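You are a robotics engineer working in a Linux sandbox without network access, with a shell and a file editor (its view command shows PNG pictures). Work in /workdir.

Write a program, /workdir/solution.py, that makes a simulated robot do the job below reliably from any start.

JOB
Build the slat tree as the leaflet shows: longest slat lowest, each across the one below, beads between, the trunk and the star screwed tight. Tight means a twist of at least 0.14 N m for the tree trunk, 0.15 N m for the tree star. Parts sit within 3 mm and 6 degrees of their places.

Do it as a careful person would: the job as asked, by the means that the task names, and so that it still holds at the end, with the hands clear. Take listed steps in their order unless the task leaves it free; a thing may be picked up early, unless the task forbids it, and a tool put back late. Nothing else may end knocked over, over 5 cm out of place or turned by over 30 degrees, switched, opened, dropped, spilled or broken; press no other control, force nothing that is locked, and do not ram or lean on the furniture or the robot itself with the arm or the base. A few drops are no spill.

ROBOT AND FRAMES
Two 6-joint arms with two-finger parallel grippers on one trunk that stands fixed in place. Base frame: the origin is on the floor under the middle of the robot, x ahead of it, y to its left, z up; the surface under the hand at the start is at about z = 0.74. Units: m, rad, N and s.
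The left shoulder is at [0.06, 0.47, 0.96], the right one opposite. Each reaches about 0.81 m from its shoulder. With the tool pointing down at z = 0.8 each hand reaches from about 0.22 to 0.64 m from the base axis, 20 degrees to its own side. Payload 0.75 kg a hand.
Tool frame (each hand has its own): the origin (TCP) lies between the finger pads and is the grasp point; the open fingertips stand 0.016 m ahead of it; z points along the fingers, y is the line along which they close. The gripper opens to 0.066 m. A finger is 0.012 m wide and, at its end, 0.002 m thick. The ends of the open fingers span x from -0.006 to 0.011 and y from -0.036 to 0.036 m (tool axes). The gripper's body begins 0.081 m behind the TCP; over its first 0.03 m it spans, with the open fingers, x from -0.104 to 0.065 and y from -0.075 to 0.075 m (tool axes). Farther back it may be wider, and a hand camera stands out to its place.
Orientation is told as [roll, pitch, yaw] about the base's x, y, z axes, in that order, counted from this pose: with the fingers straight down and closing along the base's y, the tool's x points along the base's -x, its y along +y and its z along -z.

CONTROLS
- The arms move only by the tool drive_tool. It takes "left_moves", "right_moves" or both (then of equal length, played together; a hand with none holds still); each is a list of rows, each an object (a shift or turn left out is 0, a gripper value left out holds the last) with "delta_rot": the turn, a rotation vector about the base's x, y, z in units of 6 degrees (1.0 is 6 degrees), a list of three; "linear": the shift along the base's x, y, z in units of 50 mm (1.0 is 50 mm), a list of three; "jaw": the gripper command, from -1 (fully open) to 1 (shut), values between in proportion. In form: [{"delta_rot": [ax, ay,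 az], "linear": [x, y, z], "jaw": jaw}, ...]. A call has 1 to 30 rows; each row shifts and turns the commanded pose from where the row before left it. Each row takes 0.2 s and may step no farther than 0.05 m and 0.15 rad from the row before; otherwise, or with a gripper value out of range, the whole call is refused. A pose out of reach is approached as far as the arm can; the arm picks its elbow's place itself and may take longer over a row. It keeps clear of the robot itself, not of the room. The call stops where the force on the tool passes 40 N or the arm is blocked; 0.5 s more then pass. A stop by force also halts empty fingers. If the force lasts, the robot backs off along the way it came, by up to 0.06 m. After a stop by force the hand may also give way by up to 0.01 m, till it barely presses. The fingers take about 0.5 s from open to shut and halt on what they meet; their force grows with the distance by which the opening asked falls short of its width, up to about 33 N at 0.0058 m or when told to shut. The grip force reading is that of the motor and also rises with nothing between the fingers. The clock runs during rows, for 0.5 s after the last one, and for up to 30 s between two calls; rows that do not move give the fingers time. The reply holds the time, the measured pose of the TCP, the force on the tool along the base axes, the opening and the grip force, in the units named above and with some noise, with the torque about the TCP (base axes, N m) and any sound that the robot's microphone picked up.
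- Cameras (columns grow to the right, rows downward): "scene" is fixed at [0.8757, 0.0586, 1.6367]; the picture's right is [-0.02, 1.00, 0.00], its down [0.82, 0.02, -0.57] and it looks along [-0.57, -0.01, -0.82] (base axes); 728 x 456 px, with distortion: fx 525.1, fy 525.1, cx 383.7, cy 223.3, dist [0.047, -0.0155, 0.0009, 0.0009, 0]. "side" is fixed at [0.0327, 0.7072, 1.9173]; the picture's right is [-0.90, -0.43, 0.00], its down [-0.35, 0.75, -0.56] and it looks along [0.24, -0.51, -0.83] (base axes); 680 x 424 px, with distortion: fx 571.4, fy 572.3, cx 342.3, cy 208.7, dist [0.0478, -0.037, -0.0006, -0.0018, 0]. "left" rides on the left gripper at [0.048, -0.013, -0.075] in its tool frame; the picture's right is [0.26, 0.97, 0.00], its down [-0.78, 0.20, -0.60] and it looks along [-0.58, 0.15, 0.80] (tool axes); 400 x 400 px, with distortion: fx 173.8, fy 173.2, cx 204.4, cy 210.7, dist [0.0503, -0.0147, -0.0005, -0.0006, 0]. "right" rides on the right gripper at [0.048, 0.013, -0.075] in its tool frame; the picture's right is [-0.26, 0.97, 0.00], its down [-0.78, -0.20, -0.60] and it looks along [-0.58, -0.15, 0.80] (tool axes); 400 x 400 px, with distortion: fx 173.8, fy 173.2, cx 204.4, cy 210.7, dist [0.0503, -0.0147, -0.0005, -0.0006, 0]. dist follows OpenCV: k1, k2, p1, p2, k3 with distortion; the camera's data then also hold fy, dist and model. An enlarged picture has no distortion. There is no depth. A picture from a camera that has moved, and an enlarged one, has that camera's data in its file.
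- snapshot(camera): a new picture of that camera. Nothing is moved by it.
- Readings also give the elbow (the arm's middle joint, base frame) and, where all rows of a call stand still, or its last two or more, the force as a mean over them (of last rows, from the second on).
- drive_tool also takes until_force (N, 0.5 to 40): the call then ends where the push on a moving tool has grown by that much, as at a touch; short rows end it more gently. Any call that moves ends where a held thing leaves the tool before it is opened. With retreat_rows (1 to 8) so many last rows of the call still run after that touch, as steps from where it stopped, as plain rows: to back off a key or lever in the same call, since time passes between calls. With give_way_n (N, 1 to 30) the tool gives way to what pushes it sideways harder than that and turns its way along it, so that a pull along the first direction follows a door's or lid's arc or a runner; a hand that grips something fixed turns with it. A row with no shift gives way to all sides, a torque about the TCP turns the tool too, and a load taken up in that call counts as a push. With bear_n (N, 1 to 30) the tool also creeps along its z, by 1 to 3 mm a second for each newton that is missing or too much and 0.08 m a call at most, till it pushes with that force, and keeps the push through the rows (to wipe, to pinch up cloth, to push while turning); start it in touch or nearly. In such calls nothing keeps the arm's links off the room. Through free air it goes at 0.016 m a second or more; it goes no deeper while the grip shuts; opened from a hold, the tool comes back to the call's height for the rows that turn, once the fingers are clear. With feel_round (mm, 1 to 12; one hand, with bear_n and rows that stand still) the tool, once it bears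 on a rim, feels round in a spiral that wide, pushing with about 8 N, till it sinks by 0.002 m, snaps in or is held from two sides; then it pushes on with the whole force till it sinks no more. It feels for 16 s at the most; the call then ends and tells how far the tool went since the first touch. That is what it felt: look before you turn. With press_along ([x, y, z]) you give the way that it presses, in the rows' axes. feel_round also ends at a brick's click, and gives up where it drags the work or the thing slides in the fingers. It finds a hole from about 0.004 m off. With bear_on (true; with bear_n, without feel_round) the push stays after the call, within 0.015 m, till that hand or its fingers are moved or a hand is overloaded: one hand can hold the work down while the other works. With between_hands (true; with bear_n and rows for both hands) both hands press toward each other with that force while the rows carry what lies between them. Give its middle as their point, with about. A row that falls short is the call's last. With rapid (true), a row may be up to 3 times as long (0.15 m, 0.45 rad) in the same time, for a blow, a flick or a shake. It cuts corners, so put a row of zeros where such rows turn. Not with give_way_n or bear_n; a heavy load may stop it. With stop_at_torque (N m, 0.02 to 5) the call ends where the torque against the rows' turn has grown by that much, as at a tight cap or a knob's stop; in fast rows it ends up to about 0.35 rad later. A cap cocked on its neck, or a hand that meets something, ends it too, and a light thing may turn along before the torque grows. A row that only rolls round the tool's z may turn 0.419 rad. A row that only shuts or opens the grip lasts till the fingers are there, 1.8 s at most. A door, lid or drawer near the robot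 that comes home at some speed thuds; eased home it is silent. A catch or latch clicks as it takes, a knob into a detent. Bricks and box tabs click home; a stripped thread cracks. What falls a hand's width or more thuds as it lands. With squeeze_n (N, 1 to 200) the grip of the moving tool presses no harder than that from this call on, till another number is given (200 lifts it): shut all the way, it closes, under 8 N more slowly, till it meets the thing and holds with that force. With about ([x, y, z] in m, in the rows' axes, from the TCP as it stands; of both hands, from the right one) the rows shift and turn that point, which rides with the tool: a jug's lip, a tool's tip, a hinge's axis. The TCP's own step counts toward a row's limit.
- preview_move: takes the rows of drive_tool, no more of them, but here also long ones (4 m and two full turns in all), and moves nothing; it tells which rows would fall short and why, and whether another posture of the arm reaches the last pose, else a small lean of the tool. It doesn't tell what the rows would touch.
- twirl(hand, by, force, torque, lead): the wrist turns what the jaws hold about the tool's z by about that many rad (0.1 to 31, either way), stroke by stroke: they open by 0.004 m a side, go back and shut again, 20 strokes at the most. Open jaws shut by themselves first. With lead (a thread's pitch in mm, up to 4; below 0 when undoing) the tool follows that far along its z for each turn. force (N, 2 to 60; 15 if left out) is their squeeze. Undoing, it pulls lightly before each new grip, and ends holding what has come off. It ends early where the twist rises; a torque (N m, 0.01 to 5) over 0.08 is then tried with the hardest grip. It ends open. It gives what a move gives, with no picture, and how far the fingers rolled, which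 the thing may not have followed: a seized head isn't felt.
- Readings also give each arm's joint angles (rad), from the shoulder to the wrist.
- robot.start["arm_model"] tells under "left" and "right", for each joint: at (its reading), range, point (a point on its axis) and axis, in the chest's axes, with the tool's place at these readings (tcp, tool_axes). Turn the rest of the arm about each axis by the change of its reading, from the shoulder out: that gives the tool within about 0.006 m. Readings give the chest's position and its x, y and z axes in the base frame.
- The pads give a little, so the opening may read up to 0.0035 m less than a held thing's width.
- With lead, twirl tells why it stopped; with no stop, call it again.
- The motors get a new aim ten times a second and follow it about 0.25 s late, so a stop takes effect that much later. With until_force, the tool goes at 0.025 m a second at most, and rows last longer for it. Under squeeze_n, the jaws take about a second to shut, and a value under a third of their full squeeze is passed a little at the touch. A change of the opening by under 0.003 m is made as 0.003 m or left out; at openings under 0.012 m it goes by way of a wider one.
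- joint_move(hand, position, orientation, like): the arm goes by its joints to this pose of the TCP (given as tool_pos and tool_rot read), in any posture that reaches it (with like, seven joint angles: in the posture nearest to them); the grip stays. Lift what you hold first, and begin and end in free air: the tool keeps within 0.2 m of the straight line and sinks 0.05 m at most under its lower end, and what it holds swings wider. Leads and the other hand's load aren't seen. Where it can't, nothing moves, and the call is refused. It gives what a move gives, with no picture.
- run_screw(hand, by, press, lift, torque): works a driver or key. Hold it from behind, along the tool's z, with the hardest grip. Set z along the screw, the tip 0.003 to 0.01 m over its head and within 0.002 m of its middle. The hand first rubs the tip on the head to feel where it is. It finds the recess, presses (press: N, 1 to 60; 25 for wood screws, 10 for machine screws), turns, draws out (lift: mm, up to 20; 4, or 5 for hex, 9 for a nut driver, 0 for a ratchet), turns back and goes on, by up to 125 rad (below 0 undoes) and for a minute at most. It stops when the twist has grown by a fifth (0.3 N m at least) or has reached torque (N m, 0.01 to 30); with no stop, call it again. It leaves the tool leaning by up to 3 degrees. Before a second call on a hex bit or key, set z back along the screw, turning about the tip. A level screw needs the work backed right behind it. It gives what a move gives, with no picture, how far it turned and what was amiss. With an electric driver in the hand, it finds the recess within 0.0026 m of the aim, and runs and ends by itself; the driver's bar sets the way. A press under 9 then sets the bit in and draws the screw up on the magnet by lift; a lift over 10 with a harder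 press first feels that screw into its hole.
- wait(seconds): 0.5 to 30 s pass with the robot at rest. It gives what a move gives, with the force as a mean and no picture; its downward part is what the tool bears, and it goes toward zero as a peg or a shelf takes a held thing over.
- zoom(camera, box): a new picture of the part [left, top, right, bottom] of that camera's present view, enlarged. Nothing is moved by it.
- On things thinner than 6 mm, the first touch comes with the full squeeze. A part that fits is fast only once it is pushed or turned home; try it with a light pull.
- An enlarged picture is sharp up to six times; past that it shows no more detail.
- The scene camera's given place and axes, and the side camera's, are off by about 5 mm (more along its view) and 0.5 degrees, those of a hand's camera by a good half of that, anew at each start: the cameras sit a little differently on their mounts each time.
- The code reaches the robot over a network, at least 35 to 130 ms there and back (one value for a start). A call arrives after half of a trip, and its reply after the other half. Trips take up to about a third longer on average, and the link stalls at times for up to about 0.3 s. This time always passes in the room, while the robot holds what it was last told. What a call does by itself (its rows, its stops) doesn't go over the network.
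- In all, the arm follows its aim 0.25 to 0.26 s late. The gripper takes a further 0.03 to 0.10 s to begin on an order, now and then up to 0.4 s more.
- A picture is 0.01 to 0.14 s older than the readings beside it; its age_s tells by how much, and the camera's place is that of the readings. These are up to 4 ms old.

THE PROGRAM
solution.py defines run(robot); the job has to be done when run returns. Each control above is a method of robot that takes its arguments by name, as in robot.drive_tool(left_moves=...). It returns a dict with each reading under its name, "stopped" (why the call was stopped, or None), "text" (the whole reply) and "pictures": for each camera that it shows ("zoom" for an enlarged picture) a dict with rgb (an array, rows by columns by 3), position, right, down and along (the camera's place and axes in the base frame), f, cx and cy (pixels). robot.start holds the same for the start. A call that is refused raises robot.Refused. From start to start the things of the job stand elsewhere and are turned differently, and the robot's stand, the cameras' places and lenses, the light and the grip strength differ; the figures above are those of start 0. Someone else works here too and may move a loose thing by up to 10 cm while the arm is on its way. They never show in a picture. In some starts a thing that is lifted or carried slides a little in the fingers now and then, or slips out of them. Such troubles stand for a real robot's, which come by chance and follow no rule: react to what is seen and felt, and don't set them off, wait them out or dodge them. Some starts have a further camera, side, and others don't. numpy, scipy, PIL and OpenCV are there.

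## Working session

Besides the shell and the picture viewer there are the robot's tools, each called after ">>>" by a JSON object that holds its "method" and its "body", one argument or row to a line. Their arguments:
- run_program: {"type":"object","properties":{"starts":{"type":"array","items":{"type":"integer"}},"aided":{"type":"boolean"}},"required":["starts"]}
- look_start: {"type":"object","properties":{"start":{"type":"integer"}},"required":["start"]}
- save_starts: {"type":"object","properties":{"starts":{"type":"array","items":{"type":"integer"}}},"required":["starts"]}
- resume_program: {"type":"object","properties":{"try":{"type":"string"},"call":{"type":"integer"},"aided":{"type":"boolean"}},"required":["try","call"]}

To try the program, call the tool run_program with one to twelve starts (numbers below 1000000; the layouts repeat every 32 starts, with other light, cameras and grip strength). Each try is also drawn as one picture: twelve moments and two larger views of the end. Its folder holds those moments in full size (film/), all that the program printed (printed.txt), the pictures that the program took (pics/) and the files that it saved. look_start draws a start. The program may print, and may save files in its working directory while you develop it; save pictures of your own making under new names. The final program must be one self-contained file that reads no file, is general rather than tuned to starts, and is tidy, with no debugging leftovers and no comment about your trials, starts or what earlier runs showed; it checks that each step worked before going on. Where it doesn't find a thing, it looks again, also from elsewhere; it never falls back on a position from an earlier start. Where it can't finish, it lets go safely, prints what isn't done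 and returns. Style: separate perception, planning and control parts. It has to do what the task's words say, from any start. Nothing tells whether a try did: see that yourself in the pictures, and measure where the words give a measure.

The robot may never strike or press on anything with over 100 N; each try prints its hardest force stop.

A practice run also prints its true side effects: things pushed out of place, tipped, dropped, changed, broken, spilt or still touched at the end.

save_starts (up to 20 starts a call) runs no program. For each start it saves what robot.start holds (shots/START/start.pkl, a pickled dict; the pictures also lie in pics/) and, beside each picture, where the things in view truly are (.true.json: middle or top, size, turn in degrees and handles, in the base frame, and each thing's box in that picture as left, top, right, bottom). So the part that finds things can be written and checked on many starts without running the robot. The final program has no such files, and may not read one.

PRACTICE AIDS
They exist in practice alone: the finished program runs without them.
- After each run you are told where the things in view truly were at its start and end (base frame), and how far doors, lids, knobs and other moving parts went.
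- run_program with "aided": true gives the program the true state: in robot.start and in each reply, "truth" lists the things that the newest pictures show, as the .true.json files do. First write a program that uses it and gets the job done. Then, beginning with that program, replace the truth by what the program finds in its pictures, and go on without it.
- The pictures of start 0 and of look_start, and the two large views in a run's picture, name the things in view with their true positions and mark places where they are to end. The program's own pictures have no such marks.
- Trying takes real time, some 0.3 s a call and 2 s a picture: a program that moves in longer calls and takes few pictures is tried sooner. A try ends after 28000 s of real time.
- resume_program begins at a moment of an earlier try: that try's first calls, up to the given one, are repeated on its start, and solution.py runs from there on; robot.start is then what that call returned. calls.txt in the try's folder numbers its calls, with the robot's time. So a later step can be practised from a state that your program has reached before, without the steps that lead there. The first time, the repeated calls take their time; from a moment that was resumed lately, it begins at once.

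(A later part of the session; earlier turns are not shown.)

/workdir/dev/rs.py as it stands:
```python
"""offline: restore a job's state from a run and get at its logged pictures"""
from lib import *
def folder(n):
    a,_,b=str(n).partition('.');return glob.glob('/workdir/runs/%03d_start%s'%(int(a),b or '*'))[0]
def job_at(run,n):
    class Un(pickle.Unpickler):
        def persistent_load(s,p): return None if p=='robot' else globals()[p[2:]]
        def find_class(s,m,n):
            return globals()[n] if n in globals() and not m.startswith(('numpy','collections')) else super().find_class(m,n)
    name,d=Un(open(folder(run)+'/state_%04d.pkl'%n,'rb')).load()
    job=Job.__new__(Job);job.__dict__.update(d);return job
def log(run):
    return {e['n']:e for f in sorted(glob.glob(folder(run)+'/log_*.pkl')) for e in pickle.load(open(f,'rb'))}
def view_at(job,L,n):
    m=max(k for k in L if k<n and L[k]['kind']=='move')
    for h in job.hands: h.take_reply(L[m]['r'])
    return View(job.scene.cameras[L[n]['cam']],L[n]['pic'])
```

```bash
cd /workdir; cat src/36_scene*; cat dev/trk.py; cat dev/st.py
```

```text
# ======================================================================================
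# Perception, 3: finding the kit's parts
# ======================================================================================

SHAPES = {'bead': bead_shape, 'base': base_shape, 'trunk': trunk_shape, 'star': star_shape, 'holder': holder_shape}
ZONE = np.array([[0.13, -0.42], [0.80, 0.42]])      # the part of the room that is searched
MOUNTING = spread(5, 0.5, 8, 0.5)                   # of a fixed camera
ON_TABLE = spread(3, 5, 0.1, 0.05)
IN_POCKET = spread(1.5, 15, 0.3, 0.7)
ON_PIN = spread(0.3, 10, 1.5, 0.7)
ASTRAY = spread(3, 12, 1, 1)
SLID = np.r_[np.array([3, 0.3, 3]) * MM, np.array([0.5, 8.0, 0.5]) * DEG]       # between the pads, in tool axes
WRENCHED = np.r_[np.array([9, 1, 9]) * MM, np.array([4, 24, 3]) * DEG]
# A part that lies on its side, its underside facing along x.
ON_SIDE = {'bead': frame((BEAD_HEIGHT / 2, 0, BEAD_RADIUS), turn_y(-90 * DEG)),
           'trunk': frame((93 * MM, 0, 15 * MM), turn_y(-94 * DEG)),
           'star': frame((33 * MM, 0, 11 * MM), turn_y(-95 * DEG) @ turn_z(90 * DEG))}


class Blob:
    """A patch of one colour, laid on a level: its middle, length, width and direction."""

    def __init__(self, view, contour, z):
        pixels = contour[:, 0].astype(float)
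        middle, sides, angle = cv2.minAreaRect(view.on_level(pixels, z)[:, :2].astype(np.float32) / MM)
        self.middle = np.array(middle) * MM
        ray = np.r_[self.middle, z] - view.camera.place()
        self.pixel = norm(ray) / view.lens.focal[0]
        self.length, self.width = max(sides) * MM + self.pixel, min(sides) * MM + self.pixel
        self.yaw = angle * DEG + (np.pi / 2 if sides[1] > sides[0] else 0)
        self.smear = ray[:2] / max(-ray[2], 0.01)     # how far a unit of height is thrown along the level
        self.whole = view.lens.shows(pixels, 2).all()

    def smear_along(self, yaw):
        return abs(self.smear @ [np.cos(yaw), np.sin(yaw)])


def blobs(view, mask, z):
    contours = cv2.findContours(mask.astype(np.uint8), cv2.RETR_EXTERNAL, cv2.CHAIN_APPROX_SIMPLE)[0]
    found = [Blob(view, contour, z) for contour in contours if len(contour) >= 3]
    return [blob for blob in found if blob.whole and norm(blob.smear) < 2
            and (blob.middle > ZONE[0]).all() and (blob.middle < ZONE[1]).all()]


def resting(place, yaw=0.0, rise=0.0):
    return frame((place[0], place[1], TABLE_Z + rise), turn_z(yaw))


def slat_guesses(view, free):
    for blob in blobs(view, (view.maps['green'] > 0.45) & free, TABLE_Z + SLAT_HEIGHT / 2):
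        length = blob.length - 0.7 * SLAT_HEIGHT * blob.smear_along(blob.yaw)
        width = blob.width - SLAT_HEIGHT * blob.smear_along(blob.yaw + np.pi / 2)
        if abs(width - SLAT_WIDTH) < 9 * MM:
            yield [(resting(blob.middle, blob.yaw), ON_TABLE, size) for size in SLAT_LENGTHS
                   if abs(size - 4 * MM - length) < 8 * MM + 0.06 * size]


def bead_guesses(view, free):
    for blob in blobs(view, (view.maps['red'] > 0.5) & free, TABLE_Z + BEAD_HEIGHT / 2):
        if 12 * MM < blob.width < 27 * MM and 16 * MM < blob.length < (27 + 18 * norm(blob.smear)) * MM:
            yield [(resting(blob.middle), ON_TABLE, 0)] + [
                (resting(blob.middle - 3 * MM * blob.smear, yaw) @ ON_SIDE['bead'], spread(3, 15, 0.1), 0) for yaw in np.arange(6) * 30 * DEG]


def base_guesses(view, free):
    """The stone has no colour of its own, so each brass speck is tried as its stud."""
    red, green, blue = np.moveaxis(np.log(view.smooth + 6), -1, 0)
    brass = np.where(red > green - 0.02, np.minimum(green - blue, 3 * (2 * green - red - blue) + 0.2), 0)
    for blob in blobs(view, (brass > 0.2) & free, TABLE_Z + (BASE_HEIGHT + STUD_TOP) / 2):
        if 3 * MM < blob.width < 13 * MM and blob.length < (14 + 15 * norm(blob.smear)) * MM:
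            around = np.r_[blob.middle, TABLE_Z + BASE_HEIGHT] + rings([(35 * MM, 0)], 16)
            if view.paint('stone', view.pixels(around)).mean() > 0.5:
                yield [(resting(blob.middle), ON_TABLE, 0)]


def holder_guesses(view, free):
    """The trunk and the star cut the board's picture, so it is sought as a rectangle, not as a patch."""
    step = 4 * MM
    grid = np.stack(np.meshgrid(*[np.arange(*ends, step) for ends in ZONE.T], indexing='ij'), -1)
    pixels = view.pixels(np.dstack([grid, np.full(grid.shape[:2], TABLE_Z + 10 * MM)]))
    wood = view.paint('wood', pixels) * view.lens.shows(pixels) * sample(free.astype(np.float32), pixels)
    offsets, yaws = np.stack(np.meshgrid(*[np.arange(-26, 27) * step] * 2, indexing='ij'), -1), np.arange(0, np.pi, 6 * DEG)
    scores = []
    for yaw in yaws:
        outside = (np.abs(offsets @ turn_z(yaw)[:2, :2]) - [75 * MM, 30 * MM]).max(-1)
        core, ring = outside < 0, (outside > 8 * MM) & (outside < 22 * MM)
        scores.append(cv2.filter2D(wood, -1, (core / core.sum() - 2 * ring / ring.sum()).astype(np.float32)))
    k, i, j = np.unravel_index(np.argmax(scores), np.shape(scores))
    if scores[k][i, j] > 0.25:
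        yield [(resting(grid[i, j], yaws[k]), spread(5, 5, 0.1, 0.05), 0)]


def best_by_colour(view, pieces, pose, reach, span):
    """Shifts a pose within a reach and turns it within a span, till its solids lie best on their colours."""
    steps = np.arange(-reach, reach + 1 * MM, 4 * MM)
    places = pose[:3, 3] + np.stack(np.meshgrid(steps, steps, [0]), -1).reshape(-1, 3)
    yaws = np.arange(0, span, 5 * DEG)
    scores = np.zeros((len(yaws), len(places)))
    blur = 2.5 * MM * view.lens.focal[0] / norm(pose[:3, 3] - view.camera.place())
    for solid, solid_pose in pieces:
        corners = solid.coarse[np.linspace(0, len(solid.coarse) - 1, 8).astype(int)]
        points = carry(solid_pose, solid.middle + 0.7 * (corners - solid.middle)) - pose[:3, 3]
        paint = cv2.GaussianBlur(view.maps[solid.paint], (0, 0), blur)
        for k, yaw in enumerate(yaws):
            scores[k] += sample(paint, view.pixels(places[:, None] + points @ turn_z(yaw).T)).sum(1)
    k, i = np.unravel_index(scores.argmax(), scores.shape)
    return frame(places[i], turn_z(yaws[k]) @ pose[:3, :3])


def stray_guesses(view, free, kind):
    """The star or the trunk out of its pocket, standing or lying where there is yellow."""
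    solids = [piece for piece in SHAPES[kind]() if isinstance(piece, Solid)]
    for attitude, height in ((np.eye(4), solids[-1].middle[2]), (ON_SIDE[kind], 7 * MM)):
        for blob in blobs(view, (view.maps['yellow'] > 0.4) & free, TABLE_Z + height):
            if (18 * MM < blob.width < 65 * MM and 35 * MM < blob.length < 0.12) if kind == 'star' else blob.length > 8 * blob.width > 0.02:
                middle = resting(blob.middle)
                best = best_by_colour(view, [(solid, middle @ attitude) for solid in solids], middle, 36 * MM, 2 * np.pi)
                yield [(best @ attitude, ASTRAY, 0)]


class Scene:
    """What is known of the room, and the means to learn more from the cameras."""

    def __init__(self, robot, world):
        self.robot, self.world, self.footprints, self.clutter = robot, world, {}, np.zeros((0, 4))
        self.cameras = {hand.name: hand.camera for hand in world.hands}
        self.fixed = [name for name in robot.start['pictures'] if name not in self.cameras]
        for name in self.fixed:
            picture = robot.start['pictures'][name]
            deviations = spread(0.5, 0.1, 8, 0.05) if name == 'scene' else 1.5 * MOUNTING
            self.cameras[name] = world.enter(Camera(name, world.allot(deviations), given_pose(picture), None, picture))

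    def release(self):
        """From afar a camera's errors can't be told from the parts' looks, so the scene camera is first taken as given."""
        self.world.shake(self.cameras['scene'], MOUNTING)
        for camera in (self.cameras[name] for name in self.fixed if name != 'scene'):
            self.world.loosen(camera, 1.5 * MOUNTING)
        for thing in self.world.things:
            self.world.loosen(thing, spread(0.5, 0.3))

    def marks(self):
        """Points of the table on which parts have lain; with too few, also a patch under the hands."""
        marks = list(self.footprints.values())
        return np.vstack(marks if len(marks) > 3 else marks + [[(0.35, -0.2), (0.35, 0.2), (0.42, 0)]])

    def all(self, kind):
        return [thing for thing in self.world.things if thing.kind == kind]

    def loose(self, kind, length=0.0):
        """The things of a kind that lie about, the best confirmed first."""
        return sorted((thing for thing in self.all(kind) if thing.length == length and thing.parent is None),
                      key=lambda thing: -thing.credit)

    def snapshot(self, name):
        return View(self.cameras[name], self.robot.snapshot(camera=name)['pictures'][name])

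    def close_up(self, name, point, radius):
        """An enlarged view of a ball, or None where that camera doesn't face it."""
        camera = self.cameras[name]
        seen = carry(inverse(camera.pose()), point)
        middle = camera.lens.pixels(seen)
        if seen[2] < 0.03 or not camera.lens.shows(middle, 8):
            return None
        half = max(radius * camera.lens.focal[0] * norm(seen) / seen[2] ** 2, camera.lens.size.max() / 16)
        box = np.clip([middle - half, middle + half], 0, camera.lens.size).ravel()
        return View(camera, self.robot.zoom(camera=name, box=box.tolist())['pictures']['zoom'])

    def study(self, view):
        """Fits what is known to a view and tells how well each thing showed. If most are amiss, it may be the camera."""
        def count(sightings):
            known = [sighting for thing, sighting in sightings.items() if thing.parent is None and len(thing.witnesses) > 1]
            return sum(sighting.seen for sighting in known), sum(sighting.missing for sighting in known)

        for thing in self.world.things:
            self.world.loosen(thing, spread(0.05, 0.03))
        before = self.world.state()
        sightings = self.world.update(view, self.world.things)
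        seen, missing = count(sightings)
        if missing > max(seen, 2):
            after, carrier = self.world.state(), view.camera.parent
            self.world.restore(before)
            columns = carrier.parent.columns if carrier else view.camera.columns
            self.world.covariance[columns, columns] += (ArmNode.SPREAD / 2 if carrier else MOUNTING) ** 2
            again = self.world.update(view, self.world.things)
            if count(again)[0] > max(seen + 1, 2 * count(again)[1]):
                return again
            self.world.restore(after)
        return sightings

    def refit(self, views, sightings, thing, slack):
        """Gives slack to a thing that is amiss in a view, and keeps the outcome if the views together gain by it."""
        family, state = self.world.family(thing), self.world.state()
        before = {view: [sightings[view][member] for member in family] for view in views}
        amiss = [view for view in views if sightings[view][thing].amiss or verdict(before[view]) < 0]
        if amiss:
            self.world.loosen(thing, slack)
            after = {view: self.world.update(view, family) for view in amiss + [view for view in views if view not in amiss]}
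            gain = sum(after[view][member].merit - sightings[view][member].merit for view in views for member in family)
            if gain > 11 and any(convincing(before[view], after[view].values()) for view in amiss):
                for view in views:
                    sightings[view].update(after[view])
            else:
                self.world.restore(state)

    def measure(self, views, *wanted):
        """Studies views of one moment. Gives a verdict on each thing with what rides on it; one that bears it out will do.

        A camera's own hand's load, and wanted things with all that they are joined to, get slack if they are amiss.
        """
        views, roots = [view for view in views if view], [thing.root() for thing in wanted]
        sightings = {view: self.study(view) for view in views}
        for thing, sighting in (item for view in views for item in sightings[view].items()):
            thing.absences = 0 if sighting.seen else thing.absences + (sighting.points >= 15 and sighting.share < 0.25)
        for thing in self.world.things:
            if thing.root() in roots or (thing.held() and any(thing.parent is view.camera.parent for view in views)):
                for slack in [SLID / 3, SLID, WRENCHED] if thing.held() else [ON_PIN] if thing.mounted() else [spread(5, 5)]:
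                    self.refit(views, sightings, thing, slack)
        verdicts = {thing: [0] + [verdict(sightings[view][member] for member in self.world.family(thing)) for view in views]
                    for thing in self.world.things}
        return {thing: max(values) or min(values) for thing, values in verdicts.items()}

    def close_ups(self, names, point, radius):
        """Enlarged views from the cameras whose way to a point isn't barred by an arm."""
        around = point + rings([(radius / 3, -radius / 3), (radius / 3, radius / 3)], 4)
        return [self.close_up(name, point, radius) for name in names if self.world.behind_arms(self.cameras[name], around).mean() <= 0.5]

    def watch(self, names, point, radius, *wanted):
        return self.measure(self.close_ups(names, point, radius), *wanted)

    def relocate(self, view, thing, reach):
        """Seeks a thing, with all that rides on it, at any heading within some reach. Tells whether it is there."""
        family, state = self.world.family(thing), self.world.state()
        pieces = [(solid, member.pose()) for member in family for solid in member.solids if solid.paint != 'stone']
        self.world.reset(thing, best_by_colour(view, pieces, thing.local, reach, np.pi), None, ON_TABLE)
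        found = verdict(self.world.update(view, family).values()) > 0
        if not found:
            self.world.restore(state)
        return found

    def choose_pose(self, views, thing, changes):
        """Makes that one of several changes to a thing's pose which the views bear out best; in doubt, the first."""
        def merit(local):
            thing.local = local
            return max(25, sum(self.world.trial(view, thing)[0].merit for view in views if view))

        thing.local = max([thing.local @ change for change in changes], key=merit)

    def trace_slats(self, views, base):
        """Measures the tree. A slat that doesn't show where it was may have been spun, and is tried at all headings."""
        verdicts = self.measure(views, base)
        spun = [part for part in self.world.family(base) if part.kind == 'slat' and verdicts[part] < 0]
        for slat in spun + spun[:-1]:
            self.world.loosen(slat, spread(0, 5))
            self.choose_pose(views, slat, [frame(axes=turn_z(yaw)) for yaw in np.arange(12) * 15 * DEG])
        return self.measure(views, base) if spun else verdicts

    def trace_rod(self, names, trunk):
        """Finds how far the trunk has slid down in the fingers, which only views from the side can tell."""
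        views = self.close_ups(names, trunk.above(COLLAR_HEIGHT), 70 * MM)
        self.world.loosen(trunk, np.r_[12 * MM * np.abs(trunk.local[:3, 2]), 0, 0, 0])
        self.choose_pose(views, trunk, [frame((0, 0, -slide * MM)) for slide in (0, 10, 20, 30)])
        self.measure(views, trunk)

    def take_stock(self, view):
        """Drops loose things that a view doesn't bear out, and adds those that it shows anew."""
        sightings = self.study(view)
        for thing, sighting in sightings.items():
            if sighting.seen:
                thing.credit = min(thing.credit + 1, 3)
                thing.witnesses.add(view.camera)
                if len(thing.witnesses) > 1 and thing.parent is None:
                    self.footprints[thing] = thing.balls()[:, :2]
            elif sighting.missing:
                gone = sighting.share < 0.25 and view.camera in thing.witnesses
                thing.credit -= 2 if gone or len(thing.witnesses) < 2 else 0.5
            if thing.credit <= 0 and thing.parent is None and len(self.world.family(thing)) == 1:
                self.world.forget(thing)
        free = self.unexplained(view, [thing for thing, sighting in sightings.items() if not sighting.missing])
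        for kind, guesses in (('holder', holder_guesses), ('base', base_guesses), ('slat', slat_guesses), ('bead', bead_guesses)):
            if kind in ('slat', 'bead') or not any(thing.credit > 1 for thing in self.all(kind)):
                for options in guesses(view, free):
                    self.adopt(view, kind, options, least=0.55 if kind == 'holder' else 0.7)
        for holder in self.loose('holder')[:1]:
            for kind, seat in (('star', STAR_SEAT), ('trunk', TRUNK_SEAT)):
                pockets = [(holder.pose() @ frame((side * POCKET_OFFSET, 0, seat)), IN_POCKET, 0) for side in (-1, 1)]
                if not self.all(kind) and not self.adopt(view, kind, pockets, least=0.55) and holder.credit > 2:
                    any(self.adopt(view, kind, options) for options in stray_guesses(view, free, kind))

    def note_clutter(self, view):
        """Keeps, as balls on the table, whatever has a colour and is no part of the kit."""
        grid = np.stack(np.meshgrid(*[np.arange(*ends, 8 * MM) for ends in ZONE.T], [TABLE_Z + 8 * MM]), -1).reshape(-1, 3)
        pixels = view.pixels(grid)
        colours = sample(view.smooth, pixels)
        strange = sample(self.unexplained(view, self.world.things).astype(np.float32), pixels) > 0.9
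        strange &= view.lens.shows(pixels) & (np.ptp(colours, axis=1) > 0.3 * colours.max(1) + 8)
        self.clutter = np.c_[grid[strange], np.full(strange.sum(), 8 * MM)]

    @staticmethod
    def unexplained(view, things):
        mask = np.ones(view.rgb.shape[:2], np.uint8)
        for thing in things:
            for solid in thing.solids:
                seen = carry(inverse(view.camera.pose()) @ thing.pose(), solid.coarse)
                if seen[:, 2].min() > 0.02:
                    cv2.fillConvexPoly(mask, cv2.convexHull(view.lens.pixels(seen).round().astype(np.int32)), 0)
        return cv2.erode(mask, np.ones((5, 5), np.uint8)) > 0

    def add(self, view, kind, parent, pose, deviations, length):
        shape = slat_shape(length) if kind == 'slat' else SHAPES[kind]()
        thing = self.world.enter(Thing(kind, shape, self.world.allot(np.zeros(6)), pose, parent, length))
        if parent is None:
            self.world.sight(thing, view.camera)
        self.world.loosen(thing, deviations)
        return thing

    def adopt(self, view, kind, options, parent=None, least=0.7):
        """Tries guesses at one thing, each a pose, its spread and a length. Keeps and gives the best, if any fits."""
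        best = None
        for pose, deviations, length in options:
            thing = self.add(view, kind, parent, pose, deviations, length)
            sighting, thing.local = self.world.trial(view, thing)
            share = sighting.share - 0.08 * thing.lying()
            if sighting.points >= 12 and share > least and (kind != 'slat' or thing.mounted() or sighting.ends == 2):
                best, least = (thing.local, deviations, length), share
            self.world.forget(thing)
            if least > 0.92:
                break
        if best is None:
            return None
        thing = self.add(view, kind, parent, *best)
        thing.witnesses.add(view.camera)
        self.world.update(view, [thing])
        return thing
"""offline replay of screw_star: how well is the top slat tracked"""
from rs import *
exec(open('rod.py').read().split('g=Scene.trace_rod')[0].split('import os,time')[1])
class Lax(Rep):
    def __getattr__(s,name):
        def f(**k):
            pic=name in('snapshot','zoom');e=s.L.get(s.n+1)
            if not pic and e['kind']=='pic': return s.last
            while pic and s.L.get(s.n+1,{}).get('kind')=='move':
                s.n+=1;s.last=s.L[s.n]['r']
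                for h in s.job.hands: h.take_reply(s.last)
            s.n+=1;e=s.L.get(s.n)
            if e is None: raise Stop()
            if e['kind']=='move': s.last=e['r'];return e['r']
            s.truth=e['truth'];return dict(pictures={'zoom' if name=='zoom' else k['camera']:e['pic']})
        return f
def ns(s,k,extra=0):
    S=sorted([x for x in s.robot.truth if x['name']=='tree slat'],key=lambda x:x['centre'][2]);y=[x['yaw'] for x in S]
    w=lambda a:(a+45)%90-45
    print('%.1f/%s'%(-s.askew(k)/DEG,'%.1f'%(w(y[5]-y[0])-1-w(y[4]-y[0])/2) if len(y)==6 else '?'),end=' ');return False
Job.needs_squaring=ns
for s in sys.argv[1:]:
    n=[int(l.split()[0]) for l in open(folder(s)+'/trace.txt') if l.split()[2:3]==['screw_star']][0]
    job=job_at(s,n);r=Lax(log(s),n);r.job=job;attach(job,r);print(s,'sq',job.squarings[10],end=' : ')
    try: job.screw_star()
    except (Stop,Setback) as e: print('stop',e,end='')
    print(flush=True)
from rs import *
import sys,os
for r in sys.argv[1:]:
 for d in sorted(glob.glob('../runs/%03d_start%s'%(int(r.split('.')[0]),(r+'.*').split('.')[1]))):
  r='%d.%s'%(int(d[8:11]),d.split('start')[1])
  L=log(r);last=None;rows=[]
  for n in sorted(L):
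    e=L[n]
    if e['kind']=='pic' and e.get('truth'):
        T=e['truth'];g=lambda nm:[(round(t['centre'][2]*1000),int(t['yaw'])) for t in T if t['name'].endswith(nm)]
        sl=[x for x in sorted(g('slat')) if x[0]>790]
        if len(sl)<6 or sl[-1][0]>940 or not g('base') or not g('trunk') or not g('star'): continue
        s='base %d trunk %d star %s slat0 %d rel %s'%(g('base')[0][1],g('trunk')[0][1],g('star')[0] if g('star')[0][0]>900 else '',sl[0][1],[(x[1]-sl[0][1]+45)%90-45 for x in sl[1:]])
        if s!=last: rows.append('%d %s %s'%(n,e['tag'],s))
        last=s
  print(r);print('\n'.join(rows[-int(os.environ.get('N',30)):]))
```

```bash
cd /workdir; cat src/54_skills*; cd dev; python st.py 42.206
```

```text
# ======================================================================================
# Control, 2: skills, each guided and checked by the cameras
# ======================================================================================

IN_HAND = np.r_[np.array([1.0, 0.5, 1.0]) * MM, np.array([0.7, 2.0, 0.7]) * DEG]
HOLDING_DOWN = 24 * MM, -0.3
SQUEEZES = {'bead': 14}     # N; out of a hard grip a round bead would shoot far
TIGHT = 0.25        # N m as read, which leaves room for the wrist's friction
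AMPLE = 0.42        # N m as read at the trunk's collar, where the whole arm's friction adds to it


class Skills:
    def __init__(self, scene, planner):
        self.scene, self.world, self.planner = scene, scene.world, planner

    def travel(self, hand, pose):
        hand.leave()
        goal = hand.joints_for(pose)
        if np.abs(goal - hand.arm.read).max() > 0.03:
            routes = (Router(self.scene, hand, goal, room).route() for room in (TRAVEL_ROOM, 12 * MM, 7 * MM))
            stops = next(filter(None, routes), None)
            if stops is None:
                raise Setback(f'the {hand.name} hand has no free way')
            hand.swing(stops)

    def make_way(self, body, poses, point):
        """Sends the other hand out of the way of a body's poses, to where it sees the point; a loaded one only at need."""
        hand, other = body.hand, body.hand.other()
        if not other.way_out:
            hand.leave()
            rivals = np.vstack([body.balls(q) for q in [hand.arm.read] + [hand.joints_for(pose) for pose in poses]])
            if not other.load() or clearances(Body.of(other).balls(other.arm.read), rivals).min() < 30 * MM:
                self.travel(other, self.planner.standby(other, point, rivals))

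    def sight(self, hand, thing, point, radius=30 * MM):
        """Makes sure that a thing is where it is thought to be, by the hand's own camera if that can see it."""
        view = self.scene.snapshot(hand.name)
        verdicts = [self.scene.measure([view], thing)[thing]]
        if radius or verdicts[0] < 1:
            verdicts.append(self.scene.measure([self.scene.close_up(hand.name, point(), radius or 50 * MM)], thing)[thing])
        for name in [hand.other().name] + self.scene.fixed:
            if max(verdicts) < 1 and (min(verdicts) == 0 or thing.parent or len(self.world.family(thing)) > 1):
                verdicts.append(self.scene.watch([name], point(), max(radius, 0.6 * thing.length, 60 * MM), thing)[thing])
        if max(verdicts) < 1:
            thing.credit = 0
            self.scene.take_stock(view)
            raise Setback(f'the {thing.kind} is not where it was')

    def approach(self, grasp):
        """Brings the open fingers round a thing."""
        hand, thing = grasp.hand, grasp.thing
        hand.leave()
        hand.grip(grasp.opening)
        self.travel(hand, grasp.pose(grasp.hover))
        self.sight(hand, thing, lambda: carry(grasp.pose(), (0, 0, PAD)), 30 * MM * (thing.kind in ('base', 'trunk') or thing.lying()))
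        hand.way_out, hand.opening = [grasp.pose(grasp.hover)], grasp.opening
        hand.slide(grasp.pose(max(grasp.hover - 15 * MM, 20 * MM)), grasp.pose(20 * MM), step=6 * MM)
        self.sight(hand, thing, lambda: carry(grasp.pose(), (0, 0, PAD)), 0)
        for rise in (10 * MM, 4 * MM, 0):
            hand.sink(grasp.pose(rise))

    def pick(self, grasp):
        hand, thing = grasp.hand, grasp.thing
        self.approach(grasp)
        if not hand.holds(grasp.width, SQUEEZES.get(thing.kind, 200)):
            raise Setback(f'the fingers missed the {thing.kind}')
        error = hand.miss(grasp.pose(), (0, 0, PAD)) @ hand.pose()[:3, :3] * (1, 0, 1)
        self.world.reset(thing, shifted(grasp.grip, error), hand.tool, IN_HAND)
        self.world.loosen(thing, np.array([0, 0, 0, 0.4, 0, 0.25]) * grasp.roll)      # the pads may hold it by its edges
        lifts = [shifted(hand.pose(), rise * MM * UP) for rise in (45, 30, 18)]
        space = Space(self.scene, Body.of(hand))
        hand.way_out = [next((pose for pose in lifts if space.gaps(hand.joints_for(pose)).min() > 12 * MM),
                             lifts[-1 if thing.kind == 'slat' else 0])]
        hand.leave()
        self.check_load(hand)

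    def check_load(self, hand):
        """Looks how a lifted part sits in the fingers, and lifts it by as much as it has slid down."""
        load = hand.load()
        height = load.place()[2]
        if load.kind == 'trunk':
            self.scene.trace_rod([hand.other().name] + self.scene.fixed, load)
        self.sight(hand, load, load.place, max(25 * MM, load.length / 4, HOLDS[load.kind][3] / 2))
        if load.place()[2] < height - 7 * MM:
            hand.slide(shifted(hand.pose(), (height - load.place()[2] + 5 * MM) * UP))

    def draw(self, rake):
        hand, thing = rake.hand, rake.thing
        self.approach(rake)
        for _ in range(5):
            if hand.miss(rake.pose(), (0, 0, FINGERTIP))[2] < 6 * MM:       # else it has slid off
                hand.bear(6 * MM)
            hand.press(Rake.WAY / 5)
        thing.local = shifted(thing.local, Rake.WAY)
        self.world.loosen(thing, spread(8, 8))
        hand.way_out = [shifted(hand.pose(), 45 * MM * UP)]
        hand.leave()

    def carry_over(self, hand, target, aside=np.zeros(3)):
        """Brings a load over a target. Gives the tool's pose for each height, and the depth to be had."""
        load = hand.load()
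        _, yaw, depth = self.planner.lowering(hand, load, load.local, target, hand.arm.read)
        if yaw is None:
            raise Setback(f'the {load.kind} cannot be brought down as it is held')

        def goal(rise):
            return target.pose(yaw, rise) @ inverse(load.local)

        pose = shifted(goal(HOVER), goal(0)[:3, :3] @ aside * (1, 1, 0))
        if Space(self.scene, Body.of(hand)).cost([goal(HOVER), pose]) == np.inf:
            pose = goal(HOVER)
        self.make_way(Body.of(hand), [pose, goal(0), goal(-depth)], target.point())
        self.travel(hand, pose)
        self.world.loosen(load, SLID / 6)
        hand.way_out, hand.opening = [goal(HOVER)], np.clip(hand.gap + 15 * MM, HOLDS[load.kind][0], FULL_GAP)
        return goal, depth

    def set_down(self, hand, target):
        load = hand.load()
        for view in filter(None, self.scene.close_ups(self.scene.fixed, target.point(), 0.14)):
            self.scene.take_stock(view)
        goal, _ = self.carry_over(hand, target)
        self.scene.measure([self.scene.snapshot(hand.name)])
        hand.slide(goal(18 * MM), step=6 * MM)
        if load.kind in ('trunk', 'star'):      # these topple unless they are truly upright
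            self.scene.watch(self.scene.cameras, load.above(HOLDS[load.kind][3] / 2), 0.6 * HOLDS[load.kind][3])
            hand.slide(goal(12 * MM))
        for rise in (8 * MM, 2 * MM):
            hand.sink(goal(rise), load.local[:3, 3])
        if target.sunk(load) < -9 * MM:
            raise Setback(f'something lies under the {load.kind}')
        hand.press((target.sunk(load) - 3 * MM) * UP)
        self.world.reset(load, resting(load.place(), heading(load.pose())), None, spread(2, 3, 0.1, 0.05))
        hand.grip(hand.opening)
        hand.way_out = [shifted(hand.pose(), (HOLDS[load.kind][3] - HOLDS[load.kind][2] + HOVER) * UP)]
        hand.leave()
        self.sight(hand, load, load.place, 0)

    def line_up(self, hand, goal, target, base):
        """Comes down to just over a pin while all cameras compare it with the load's hole."""
        load, other = hand.load(), hand.other().name
        hand.slide(goal(HOVER), goal(20 * MM), step=6 * MM)
        hand.sink(goal(13 * MM), load.local[:3, 3])
        views = self.scene.close_ups([other] + self.scene.fixed, load.place(), max(0.55 * load.length, 30 * MM))
        if self.scene.measure(views + [self.scene.close_up(hand.name, target.point() + 13 * MM * UP, 30 * MM)], base)[load] < 1:
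            self.sight(hand, load, load.place, 0)
        hand.sink(goal(8 * MM), load.local[:3, 3])
        self.scene.watch([other], target.point() + 8 * MM * UP, 30 * MM)
        hand.sink(goal(4 * MM), load.local[:3, 3])
        for rise in (3.5 * MM, 3 * MM, 2 * MM):
            if norm(hand.miss(goal(0), load.local[:3, 3])[:2]) > 0.7 * MM:
                hand.nudge(hand.miss(goal(rise), load.local[:3, 3]))
        return norm(hand.miss(goal(0), load.local[:3, 3])[:2]) < 1.3 * MM

    def enter(self, hand, goal, target, base, entry):
        """Presses a load gently on its pin, and tells whether it is seen to be over it by the entry.

        It looks before it presses harder, as a pin that has missed the hole would push the load out of the fingers.
        """
        load = hand.load()
        for push in (5.5 * MM, 11 * MM):
            for _ in range(8):
                if target.sunk(load) < entry + 2 * MM and hand.lag[2] > -push:
                    astray = hand.miss(goal(0), load.local[:3, 3]) * (1, 1, 0) * (target.sunk(load) < entry and norm(hand.lag[:2]) < 2.5 * MM)
                    hand.press(astray - max(0.5 * MM, 3.5 * MM - 1.5 * norm(astray)) * UP)
            self.world.loosen(load, SLID / 3)
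            self.world.loosen(base, spread(0.5))
            if self.scene.watch([hand.name, hand.other().name], target.point(), max(0.45 * load.length, 30 * MM), base)[load] < 1:
                self.sight(hand, load, load.place, 0)
            offset = norm((load.place() - target.point())[:2])
            if target.sunk(load) > entry or offset > 3 * MM:
                break
        return target.sunk(load) > entry and offset < 8 * MM

    def thread(self, hand, target, pin, entry):
        """Lowers a load's hole over a pin, by the entry at least, and on as far as the hand has room."""
        load, base = hand.load(), pin.root()
        goal, depth = self.carry_over(hand, target, np.array([-15, 22 * hand.side, 0]) * MM)
        self.world.loosen(base, spread(0.5))
        self.sight(hand, pin, lambda: (target.point() + load.place()) / 2, 45 * MM)
        doubt = self.world.doubt(load, pin, target.point())
        for offset in np.array([0, 0, 0, 2.5, -2.5]) * MM:
            target.offset = offset * doubt
            if self.line_up(hand, goal, target, base) and self.enter(hand, goal, target, base, entry):
                break
            hand.ease()
            if strain(hand.joints_for(goal(0))) == np.inf:
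                raise Setback(f'the {load.kind} has slid so that its pin is out of reach')
        else:
            raise Setback(f'the {load.kind} does not go over its pin')
        while target.screwed and hand.lag[2] > -8 * MM and target.sunk(load) < 14 * MM:
            hand.press(-3 * MM * UP)
        while target.sunk(load) < depth - 3 * MM:
            before = target.sunk(load)
            hand.press(hand.miss(goal(-min(depth - 1 * MM, before + 20 * MM)), load.local[:3, 3]))
            if target.sunk(load) < before + 3 * MM:
                break

    def hold_down(self, hand, base, yaw, lean):
        """Presses the base on the table so that it cannot turn."""
        self.make_way(Body(hand, PRESS_GAP), press_approach(base, yaw, lean), base.place())
        hand.leave()
        hand.grip(PRESS_GAP)
        self.travel(hand, press_approach(base, yaw, lean)[0])
        self.sight(hand, base, lambda: base.above(STUD_TOP))
        poses = press_approach(base, yaw, lean)
        hand.way_out, hand.opening = poses[1::-1], 0
        hand.slide(poses[1])
        for pose in poses[2:]:
            hand.sink(pose)
        hand.bear(*HOLDING_DOWN)
        self.world.loosen(base, spread(1))
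        self.world.loosen(hand.tool, spread(1, 0.3, 1, 0.3))
        self.sight(hand, base, lambda: base.above(STUD_TOP))
        self.check_hold(hand, base)

    @staticmethod
    def check_hold(hand, base):
        tips = carry(hand.pose(), PRESSING_TIPS) - base.above(BASE_HEIGHT)
        if abs(tips[2]) > 6 * MM or not 18 * MM < norm(tips[:2]) < 42 * MM:
            raise Setback('the fingertips are not on the base')

    @staticmethod
    def spin(hand, end):
        """Turns the trunk clockwise by its rod, up to a reading of the wrist. Tells whether it resisted.

        The thin rod then rolls out of the pads, as it would under a push.
        """
        hand.bear(0)
        start = hand.arm.read[5]
        for reading in np.linspace(start, end, 5)[1:]:
            if hand.roll(reading - hand.arm.read[5], 0.11, stop_at_torque=0.2) or hand.gap < 0.5 * ROD_RADIUS:
                return True
        return False

    @staticmethod
    def stroke(hand, star, end):
        """Presses on the star and turns it clockwise, up to a reading of the wrist. Tells whether it came tight."""
        before, tight = hand.arm.read[5], False
        for _ in range(4):
            if tight or hand.arm.read[5] > end - 0.15:
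                break
            hand.bear(10 * MM)
            if hand.roll(end - hand.arm.read[5], 0.11, stop_at_torque=0.2) or hand.twist > 0.13:
                hand.other().bear(*HOLDING_DOWN)
                hand.bear(10 * MM)
                tight = any(hand.roll(0.04) or hand.twist >= TIGHT for _ in range(8))
        hand.ease()
        star.local = star.local @ frame(axes=turn_z(before - hand.arm.read[5]))
        return tight

    def regrip(self, grasp, base, period):
        """Opens, winds the wrist back and shuts on the same part again.

        The hand doesn't follow small shifts of the part: staying put draws it back, following would walk the base away.
        """
        hand, part = grasp.hand, grasp.thing
        hand.grip(grasp.opening)
        self.world.loosen(base, spread(1.5, 3))
        self.world.loosen(part, spread(0.1, 3, 0.8, 0.3))
        self.scene.measure([self.scene.snapshot(hand.name)], base)
        if hand.arm.read[5] - period > -3:
            hand.roll(-period)
        self.sight(hand, part, part.place, 0)
        miss = part.above(carry(grasp.local, (0, 0, PAD))[2]) - carry(hand.pose(), (0, 0, PAD))
        miss[:2] *= max(0.0, 1 - 2.5 * MM / (norm(miss[:2]) + 1e-9))
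        if norm(miss[:2]) > 0.7 * MM or abs(miss[2]) > 3 * MM:
            hand.nudge(miss)
        if not hand.holds(grasp.width):
            raise Setback(f'the fingers missed the {part.kind}')

    def wrench(self, hand, base, yaw, lean, sweep):
        """One stroke on the trunk's collar, taken from the side. Gives the mean of the greatest twists."""
        hand.leave()
        hand.grip(42 * MM)
        self.travel(hand, collar_pose(base, yaw, lean, 0.07))
        self.sight(hand, base, lambda: base.above(BASE_HEIGHT + 20 * MM), 40 * MM)
        hand.way_out, hand.opening = [collar_pose(base, yaw, lean, 0.07)], 44 * MM
        hand.slide(collar_pose(base, yaw, lean, 0.022))
        hand.slide(collar_pose(base, yaw, lean), step=5 * MM)
        if not hand.holds(2 * COLLAR_RADIUS):
            raise Setback("the fingers missed the trunk's collar")
        twists = []
        for k in range(1, int(round(sweep / (6 * DEG))) + 1):
            hand.drive([{'delta_rot': [0, 0, -0.25]}] * 4 + [STILL] * 2)
            hand.way_out = [collar_pose(base, yaw - k * 6 * DEG, lean, 0.07)]
            twists.append(hand.twist)
            if hand.twist > AMPLE:
                break
        hand.leave()
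        self.world.loosen(base, spread(2))
        return float(np.mean(sorted(twists)[-3:]))
42.206
699 add_layer base 14 trunk -37 star  slat0 153 rel [1, 0, 0, 0, 2]
718 thread base 14 trunk -37 star (1019, 15) slat0 153 rel [1, 0, 0, 0, 2]
722 thread base 14 trunk -37 star (999, 15) slat0 153 rel [1, 0, 0, 0, 2]
727 thread base 14 trunk -37 star (993, 15) slat0 153 rel [1, 0, 0, 0, 2]
732 thread base 14 trunk -37 star (980, 15) slat0 153 rel [1, 0, 0, 0, 2]
739 hold_down base 14 trunk -37 star (977, 15) slat0 154 rel [0, -1, -1, -1, 1]
752 regrip base 11 trunk -41 star (977, 97) slat0 150 rel [1, -1, -1, -1, 1]
761 regrip base 11 trunk -41 star (976, -77) slat0 150 rel [1, 0, 0, -1, 2]
770 regrip base 11 trunk -40 star (976, 103) slat0 150 rel [1, 0, 0, -1, 0]
778 regrip base 11 trunk -40 star (975, -77) slat0 151 rel [1, -1, -1, -2, -5]
786 regrip base 12 trunk -39 star (975, 103) slat0 151 rel [1, 0, 0, -2, -5]
795 regrip base 12 trunk -39 star (974, -77) slat0 152 rel [0, -1, -1, -2, -8]
803 regrip base 13 trunk -39 star (974, 102) slat0 152 rel [1, -1, -1, -2, -8]
821 locate_tree base 8 trunk -44 star (973, -15) slat0 147 rel [1, 0, -1, -2, -9]
```

```bash
cd /workdir; cat dev/tr.sh; bash dev/tr.sh 42.206 735 830 | cut -c1-220
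```

```text
#!/bin/bash
# tr.sh RUN.START FROM TO [exclude pattern]
r=$(printf %03d ${1%.*}); awk -v a=$2 -v b=$3 '$1+0>=a && $1+0<=b' /workdir/runs/${r}_start${1#*.}/trace.txt | cut -c1-${W:-125} | grep -Ev "${4:-press }"
 736  1089   hold_down left base -1.29 0.977
 739  1096    . le 0.6mm 0.1deg ho9 ba8 sl9 sl9 sl9 sl9 sl9 st7 tr9 sl7 0.3s
 740  1096    . lez 0.2mm 0.1deg ho9 ba9 tr7 0.1s
 746  1107    . le 0.6mm 0.1deg ba8 sl8 sl9 sl9 sl8 be9 be9 tr9 be8 0.3s
 747  1107    . lez 0.1mm 0.1deg ba8 tr9 0.2s
 749  1118   roll 4.87 False 0.02 q6 2.49
 750  1119   stroke (False, -0.05, 'q6 2.50', 'z 179.0')
 750  1119  screw_star
 750  1119   regrip G(right star lean0 off0 c0.00) base 3.14
 752  1120    . ri 0.5mm 0.1deg ho9 BA5 sl9 sl9 sl9 sl9 st8 sl9 0.7s
 752  1120      again ri BA5(5) sl9(20) sl9(36) sl9(57) sl9(70) st8(61) sl9(19)
 753  1124    roll -3.14 False 0.01 q6 -0.64
 754  1124    . ri 0.2mm 0.1deg ba8 sl9 sl9 sl9 sl9 st9 sl9 0.4s
 756  1127    holds (True, 0.011)
 758  1136   roll 3.04 False 0.03 q6 2.39
 759  1137   stroke (False, 0.0, 'q6 2.40', 'z 178.6')
 759  1137   regrip G(right star lean0 off0 c0.00) base 3.14
 761  1138    . ri 0.4mm 0.1deg ho9 BA5 sl9 sl9 sl9 sl9 st8 sl9 0.8s
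 761  1138      again ri ba6(5) sl9(24) sl9(33) sl9(64) sl9(71) st8(62) sl9(19)
 762  1142    roll -3.14 False -0.04 q6 -0.74
 763  1142    . ri 0.2mm 0.1deg ba8 sl9 sl9 sl9 sl9 st9 sl9 0.4s
 765  1145    holds (True, 0.011)
 767  1153   roll 3.14 False 0.03 q6 2.39
 768  1155   stroke (False, 0.04, 'q6 2.40', 'z 178.6')
 768  1155   regrip G(right star lean0 off0 c0.00) base 3.14
 770  1156    . ri 0.3mm 0.0deg ho9 ba6 sl9 sl9 sl9 sl9 st8 sl9 0.4s
 771  1159    roll -3.14 False -0.03 q6 -0.74
 772  1159    . ri 0.2mm 0.1deg ba7 sl9 sl9 sl9 sl9 st9 sl9 0.4s
 773  1160    holds (True, 0.0113)
 775  1169   roll 3.14 False 0.04 q6 2.39
 776  1170   stroke (False, 0.01, 'q6 2.40', 'z 178.0')
 776  1170   regrip G(right star lean0 off0 c0.00) base 3.14
 778  1171    . ri 0.2mm 0.1deg ho9 ba6 sl9 sl9 sl9 sl9 st8 sl9 0.4s
 779  1174    roll -3.14 False 0.01 q6 -0.75
 780  1174    . ri 0.3mm 0.1deg ba7 sl9 sl8 sl9 sl9 st8 sl9 0.7s
 781  1176    holds (True, 0.011)
 783  1185   roll 3.15 False 0.06 q6 2.39
 784  1186   stroke (False, 0.02, 'q6 2.40', 'z 177.6')
 784  1186   regrip G(right star lean0 off0 c0.00) base 3.14
 786  1187    . ri 0.3mm 0.1deg ho9 BA4 sl9 sl9 sl9 sl9 st8 sl9 0.8s
 786  1187      again ri BA5(0) sl9(21) sl9(37) sl9(62) sl9(71) st8(64) sl9(18)
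 787  1191    roll -3.14 False -0.07 q6 -0.74
 788  1191    . ri 0.1mm 0.1deg ba7 sl9 sl9 sl9 sl9 st9 sl9 0.6s
 790  1194    holds (True, 0.0113)
 792  1203   roll 3.15 False 0.03 q6 2.39
 793  1204   stroke (False, 0.02, 'q6 2.40', 'z 177.1')
 793  1204   regrip G(right star lean0 off0 c0.00) base 3.14
 795  1206    . ri 0.3mm 0.1deg ho9 BA4 sl9 sl9 sl9 sl9 st7 sl9 1.2s
 795  1206      again ri BA5(1) sl9(18) sl9(37) sl9(57) sl9(67) st7(58) sl9(19)
 796  1210    roll -3.14 False -0.02 q6 -0.74
 797  1210    . ri 0.1mm 0.1deg ba8 sl9 sl9 sl9 sl9 st9 sl9 0.7s
 798  1212    holds (True, 0.011)
 800  1221   roll 3.14 False 0.1 q6 2.40
 801  1222   stroke (False, 0.0, 'q6 2.40', 'z 176.8')
 801  1222   regrip G(right star lean0 off0 c0.00) base 3.14
 803  1223    . ri 0.2mm 0.1deg ho9 BA5 sl9 sl9 sl9 sl9 st7 sl9 0.8s
 803  1223      again ri BA5(3) sl9(20) sl9(35) sl9(61) sl9(66) st7(46) sl9(18)
 804  1228    roll -3.14 False -0.04 q6 -0.73
 805  1228    . ri 0.2mm 0.1deg ba7 sl9 sl9 sl9 sl9 st9 sl9 0.7s
 806  1229    holds (True, 0.0113)
 808  1237   !! stopped in row 21 (right hand): the torque grew by the amount asked; the commanded pose is now the measured o
 808  1237   roll 3.14 True -0.19 q6 1.30
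 812  1244   roll 0.04 False 0.25 q6 1.30
 813  1245   stroke (True, 0.09, 'q6 1.30', 'z 176.5')
 813  1245  check_tree
 820  1267   locate_tree
 822  1267    . scz 0.3mm 0.0deg ba8 sl7 sl9 sl9 sl9 sl9 be9 st8 tr7 sl9 be8 0.4s
 822  1267    . siz 0.1mm 0.0deg ho9 ba9 sl8 sl9 sl9 sl9 sl9 be6 st9 sl9 0.7s
 822  1267    . scz 0.0mm 0.0deg ba9 sl7 sl9 sl9 sl9 sl9 be9 st8 tr7 sl9 be8 0.4s
 822  1267    . siz 0.0mm 0.0deg ho9 ba9 sl9 sl9 sl9 sl9 sl9 be6 st9 sl9 0.8s
 822  1267   check_slats
 826  1267    . lez 0.0mm 0.0deg  0.2s
 826  1267    . riz 0.8mm 0.2deg ba7 sl7 sl7 sl8 sl9 sl9 be5? st9 tr9 sl9 1.2s
 826  1267    . scz 0.2mm 0.0deg ba9 sl9 sl9 sl9 sl9 sl9 be9 be6 be9 be9 st7 tr8 sl9 be9 0.4s
 826  1267    . siz 0.1mm 0.0deg ba9 sl9 sl8 sl9 sl9 sl9 be8 be5? st9 sl9 1.5s
 826  1267    measure_slats 0.7/0.7 -0.4/-1.1 -0.8/-0.4 -1.9/-1.1 -7.8/-5.9
 826  1267   SETBACK a slat is not square to the others
 826  1267  recover 1
 826  1267   look_again
 826  1267    locate_tree
 828  1267     . scz 0.0mm 0.0deg ba9 sl9 sl9 sl9 sl9 sl9 be9 st8 tr7 sl9 0.4s
 828  1267     . siz 0.1mm 0.0deg ho9 ba9 sl9 sl9 sl9 sl9 sl9 be8 st9 sl9 0.7s
 828  1267     . scz 0.0mm 0.0deg ba9 sl9 sl9 sl9 sl9 sl9 be9 st8 tr7 sl9 0.4s
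 828  1267     . siz 0.0mm 0.0deg ho9 ba9 sl9 sl8 sl9 sl9 sl9 be8 st9 sl9 0.8s
 828  1267    inspect_top
 830  1267    . sc 0.0mm 0.0deg ho9 ba9 sl9 sl9 sl8 sl9 sl9 st8 tr6 sl9 0.4s
 830  1267    . si 0.0mm 0.0deg ho9 ba8 sl9 sl8 sl8 sl9 sl9 st8 sl9 0.7s
```

```bash
cd /workdir/dev; cat > st2.py <<'EOF'
from rs import *
import sys,os,re
for r in sys.argv[1:]:
 for d in sorted(glob.glob('../runs/%03d_start%s'%(int(r.split('.')[0]),(r+'.*').split('.')[1]))):
  r='%d.%s'%(int(d[8:11]),d.split('start')[1])
  T=open(d+'/trace.txt').read().split('\n')
  ns=[int(l.split()[0]) for l in T if l.split()[2:3]==['stroke']]
  tot=0
  i0=[i for i,l in enumerate(T) if l.split()[2:3]==['set_star']]
  if not ns: continue
  L=log(r);out=[]
  for n in [ns[0]-6]+ns:
    for m in range(n,n+30):
        e=L.get(m)
        if e and e['kind']=='pic' and e.get('truth'):
            Tr=e['truth'];g=lambda nm:[(round(t['centre'][2]*1000),t['yaw']) for t in Tr if t['name'].endswith(nm)]
            sl=[x for x in sorted(g('slat')) if x[0]>790]
            if len(sl)<6: continue
            out.append('%d'%round((sl[5][1]-sl[0][1]+45)%90-45));break
  q=[l for l in T if l.split()[2:3]==['stroke']][-1]
  r0=[l.split()[3] for l in T if l.split()[2:3]==['roll'] and int(l.split()[0])<=ns[0] and int(l.split()[0])>ns[0]-6]
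  print(r,len(ns),' '.join(out),'|',r0,re.findall(r"q6 \S+|z \S+",q))
EOF
python st2.py 37 38 41 42
```

```text
37.158 8 1 2 2 3 2 3 3 4 3 | ['4.91'] ["q6 1.29',", "z 174.2')"]
37.159 8 2 2 3 4 4 3 3 3 2 | ['4.85'] ["q6 1.41',", "z 174.0')"]
37.160 8 2 2 3 3 3 2 3 2 1 | ['4.99'] ["q6 1.22',", "z 174.5')"]
37.161 8 1 0 0 1 1 1 1 2 0 | ['4.89'] ["q6 1.50',", "z 175.0')"]
37.162 8 3 2 2 2 2 1 -1 -1 -2 | ['4.93'] ["q6 1.46',", "z 174.6')"]
37.163 8 1 1 1 1 0 0 0 0 -2 | ['4.83'] ["q6 1.67',", "z 174.7')"]
37.164 8 2 2 3 3 3 3 3 2 1 | ['4.88'] ["q6 1.52',", "z 174.9')"]
37.165 8 3 3 2 3 3 3 2 2 1 | ['4.96'] ["q6 0.93',", "z 174.1')"]
37.166 8 0 1 1 1 1 1 1 1 -2 | ['4.98'] ["q6 1.46',", "z 174.9')"]
37.167 8 2 2 1 1 2 2 1 1 -2 | ['4.94'] ["q6 1.50',", "z 174.2')"]
37.168 8 2 2 2 2 2 2 1 2 1 | ['4.92'] ["q6 1.42',", "z 174.6')"]
37.169 8 1 0 4 5 4 5 5 5 3 | ['4.84'] ["q6 1.75',", "z 174.3')"]
38.170 9 4 4 4 1 0 0 3 2 2 0 | ['5.03'] ["q6 1.61',", "z 174.3')"]
38.171 9 -4 -3 -4 2 1 1 1 1 1 -1 | ['4.89'] ["q6 1.59',", "z 174.6')"]
38.172 9 7 6 5 3 4 4 4 4 3 2 | ['4.95'] ["q6 1.32',", "z 174.7')"]
38.173 9 -4 -3 -4 0 0 0 0 0 -1 -2 | ['4.95'] ["q6 1.42',", "z 174.9')"]
38.174 10 7 7 7 4 5 5 5 4 4 4 2 | ['4.85'] ["q6 1.40',", "z 175.6')"]
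38.175 9 6 6 6 -1 -1 -1 -2 -1 -2 -3 | ['4.93'] ["q6 1.55',", "z 174.3')"]
38.176 9 -4 -5 -5 -1 -1 -1 -1 -1 -1 -3 | ['4.87'] ["q6 1.45',", "z 176.1')"]
38.177 9 5 5 6 0 0 0 0 0 0 -3 | ['4.94'] ["q6 1.38',", "z 174.6')"]
38.178 9 -6 -5 -5 0 0 0 0 1 1 -2 | ['4.84'] ["q6 1.45',", "z 176.7')"]
38.179 9 -5 -6 -6 0 0 -1 0 0 0 -3 | ['4.89'] ["q6 1.39',", "z 174.7')"]
38.180 9 -4 -5 -5 0 0 0 0 0 0 -3 | ['4.88'] ["q6 1.73',", "z 174.9')"]
38.181 9 -5 -6 -6 1 1 1 0 0 0 -2 | ['4.93'] ["q6 1.54',", "z 175.0')"]
41.194 8 1 1 1 1 1 1 1 1 -1 | ['4.93'] ["q6 1.46',", "z 174.7')"]
41.195 8 1 1 2 2 2 3 3 3 1 | ['4.82'] ["q6 1.49',", "z 174.9')"]
41.196 8 2 2 2 3 3 2 2 3 0 | ['4.97'] ["q6 1.49',", "z 174.7')"]
41.197 8 2 2 2 2 1 3 3 2 1 | ['4.95'] ["q6 2.06',", "z 174.5')"]
41.198 8 2 1 2 2 1 1 1 1 -1 | ['4.98'] ["q6 1.44',", "z 174.5')"]
41.199 8 1 1 2 0 1 1 1 1 0 | ['4.93'] ["q6 1.60',", "z 174.3')"]
41.200 9 2 2 1 3 1 1 1 2 1 0 | ['4.86'] ["q6 1.51',", "z 175.0')"]
41.201 8 1 1 1 1 1 1 2 1 0 | ['4.76'] ["q6 1.59',", "z 174.5')"]
41.202 8 2 2 2 2 2 2 2 2 -1 | ['4.99'] ["q6 1.49',", "z 173.8')"]
41.203 8 1 1 1 1 1 1 1 1 0 | ['4.88'] ["q6 1.60',", "z 174.8')"]
41.204 8 3 3 3 3 3 3 3 3 2 | ['4.94'] ["q6 1.16',", "z 173.6')"]
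41.216 8 1 1 1 1 1 1 2 1 0 | ['4.88'] ["q6 1.38',", "z 174.6')"]
42.205 8 2 2 2 2 2 2 3 2 1 | ['5.00'] ["q6 1.09',", "z 174.2')"]
42.206 8 1 1 2 0 -5 -5 -8 -8 -9 | ['4.87'] ["q6 1.30',", "z 176.5')"]
42.207 9 -1 0 -1 -2 -2 -1 -1 -1 0 -3 | ['4.92'] ["q6 1.46',", "z 175.3')"]
42.208 9 -1 -1 -1 -2 -2 -2 -3 1 0 -2 | ['4.84'] ["q6 1.59',", "z 174.9')"]
42.209 8 1 1 1 1 1 1 1 1 -2 | ['4.95'] ["q6 1.54',", "z 174.8')"]
42.210 8 -1 0 0 -1 0 0 0 0 -2 | ['4.91'] ["q6 1.33',", "z 174.8')"]
42.211 8 2 2 2 2 2 3 2 3 1 | ['4.88'] ["q6 1.47',", "z 175.3')"]
42.212 8 2 2 3 3 2 2 2 2 0 | ['4.86'] ["q6 1.62',", "z 175.4')"]
42.213 8 3 3 3 3 3 3 2 2 1 | ['4.92'] ["q6 1.69',", "z 175.0')"]
42.214 9 1 0 1 0 4 4 5 1 0 -1 | ['4.89'] ["q6 1.29',", "z 174.8')"]
42.215 8 0 0 0 0 0 0 0 -1 -2 | ['4.95'] ["q6 1.24',", "z 174.2')"]
42.229 8 0 0 1 1 0 0 0 1 -2 | ['4.94'] ["q6 1.41',", "z 174.4')"]
```

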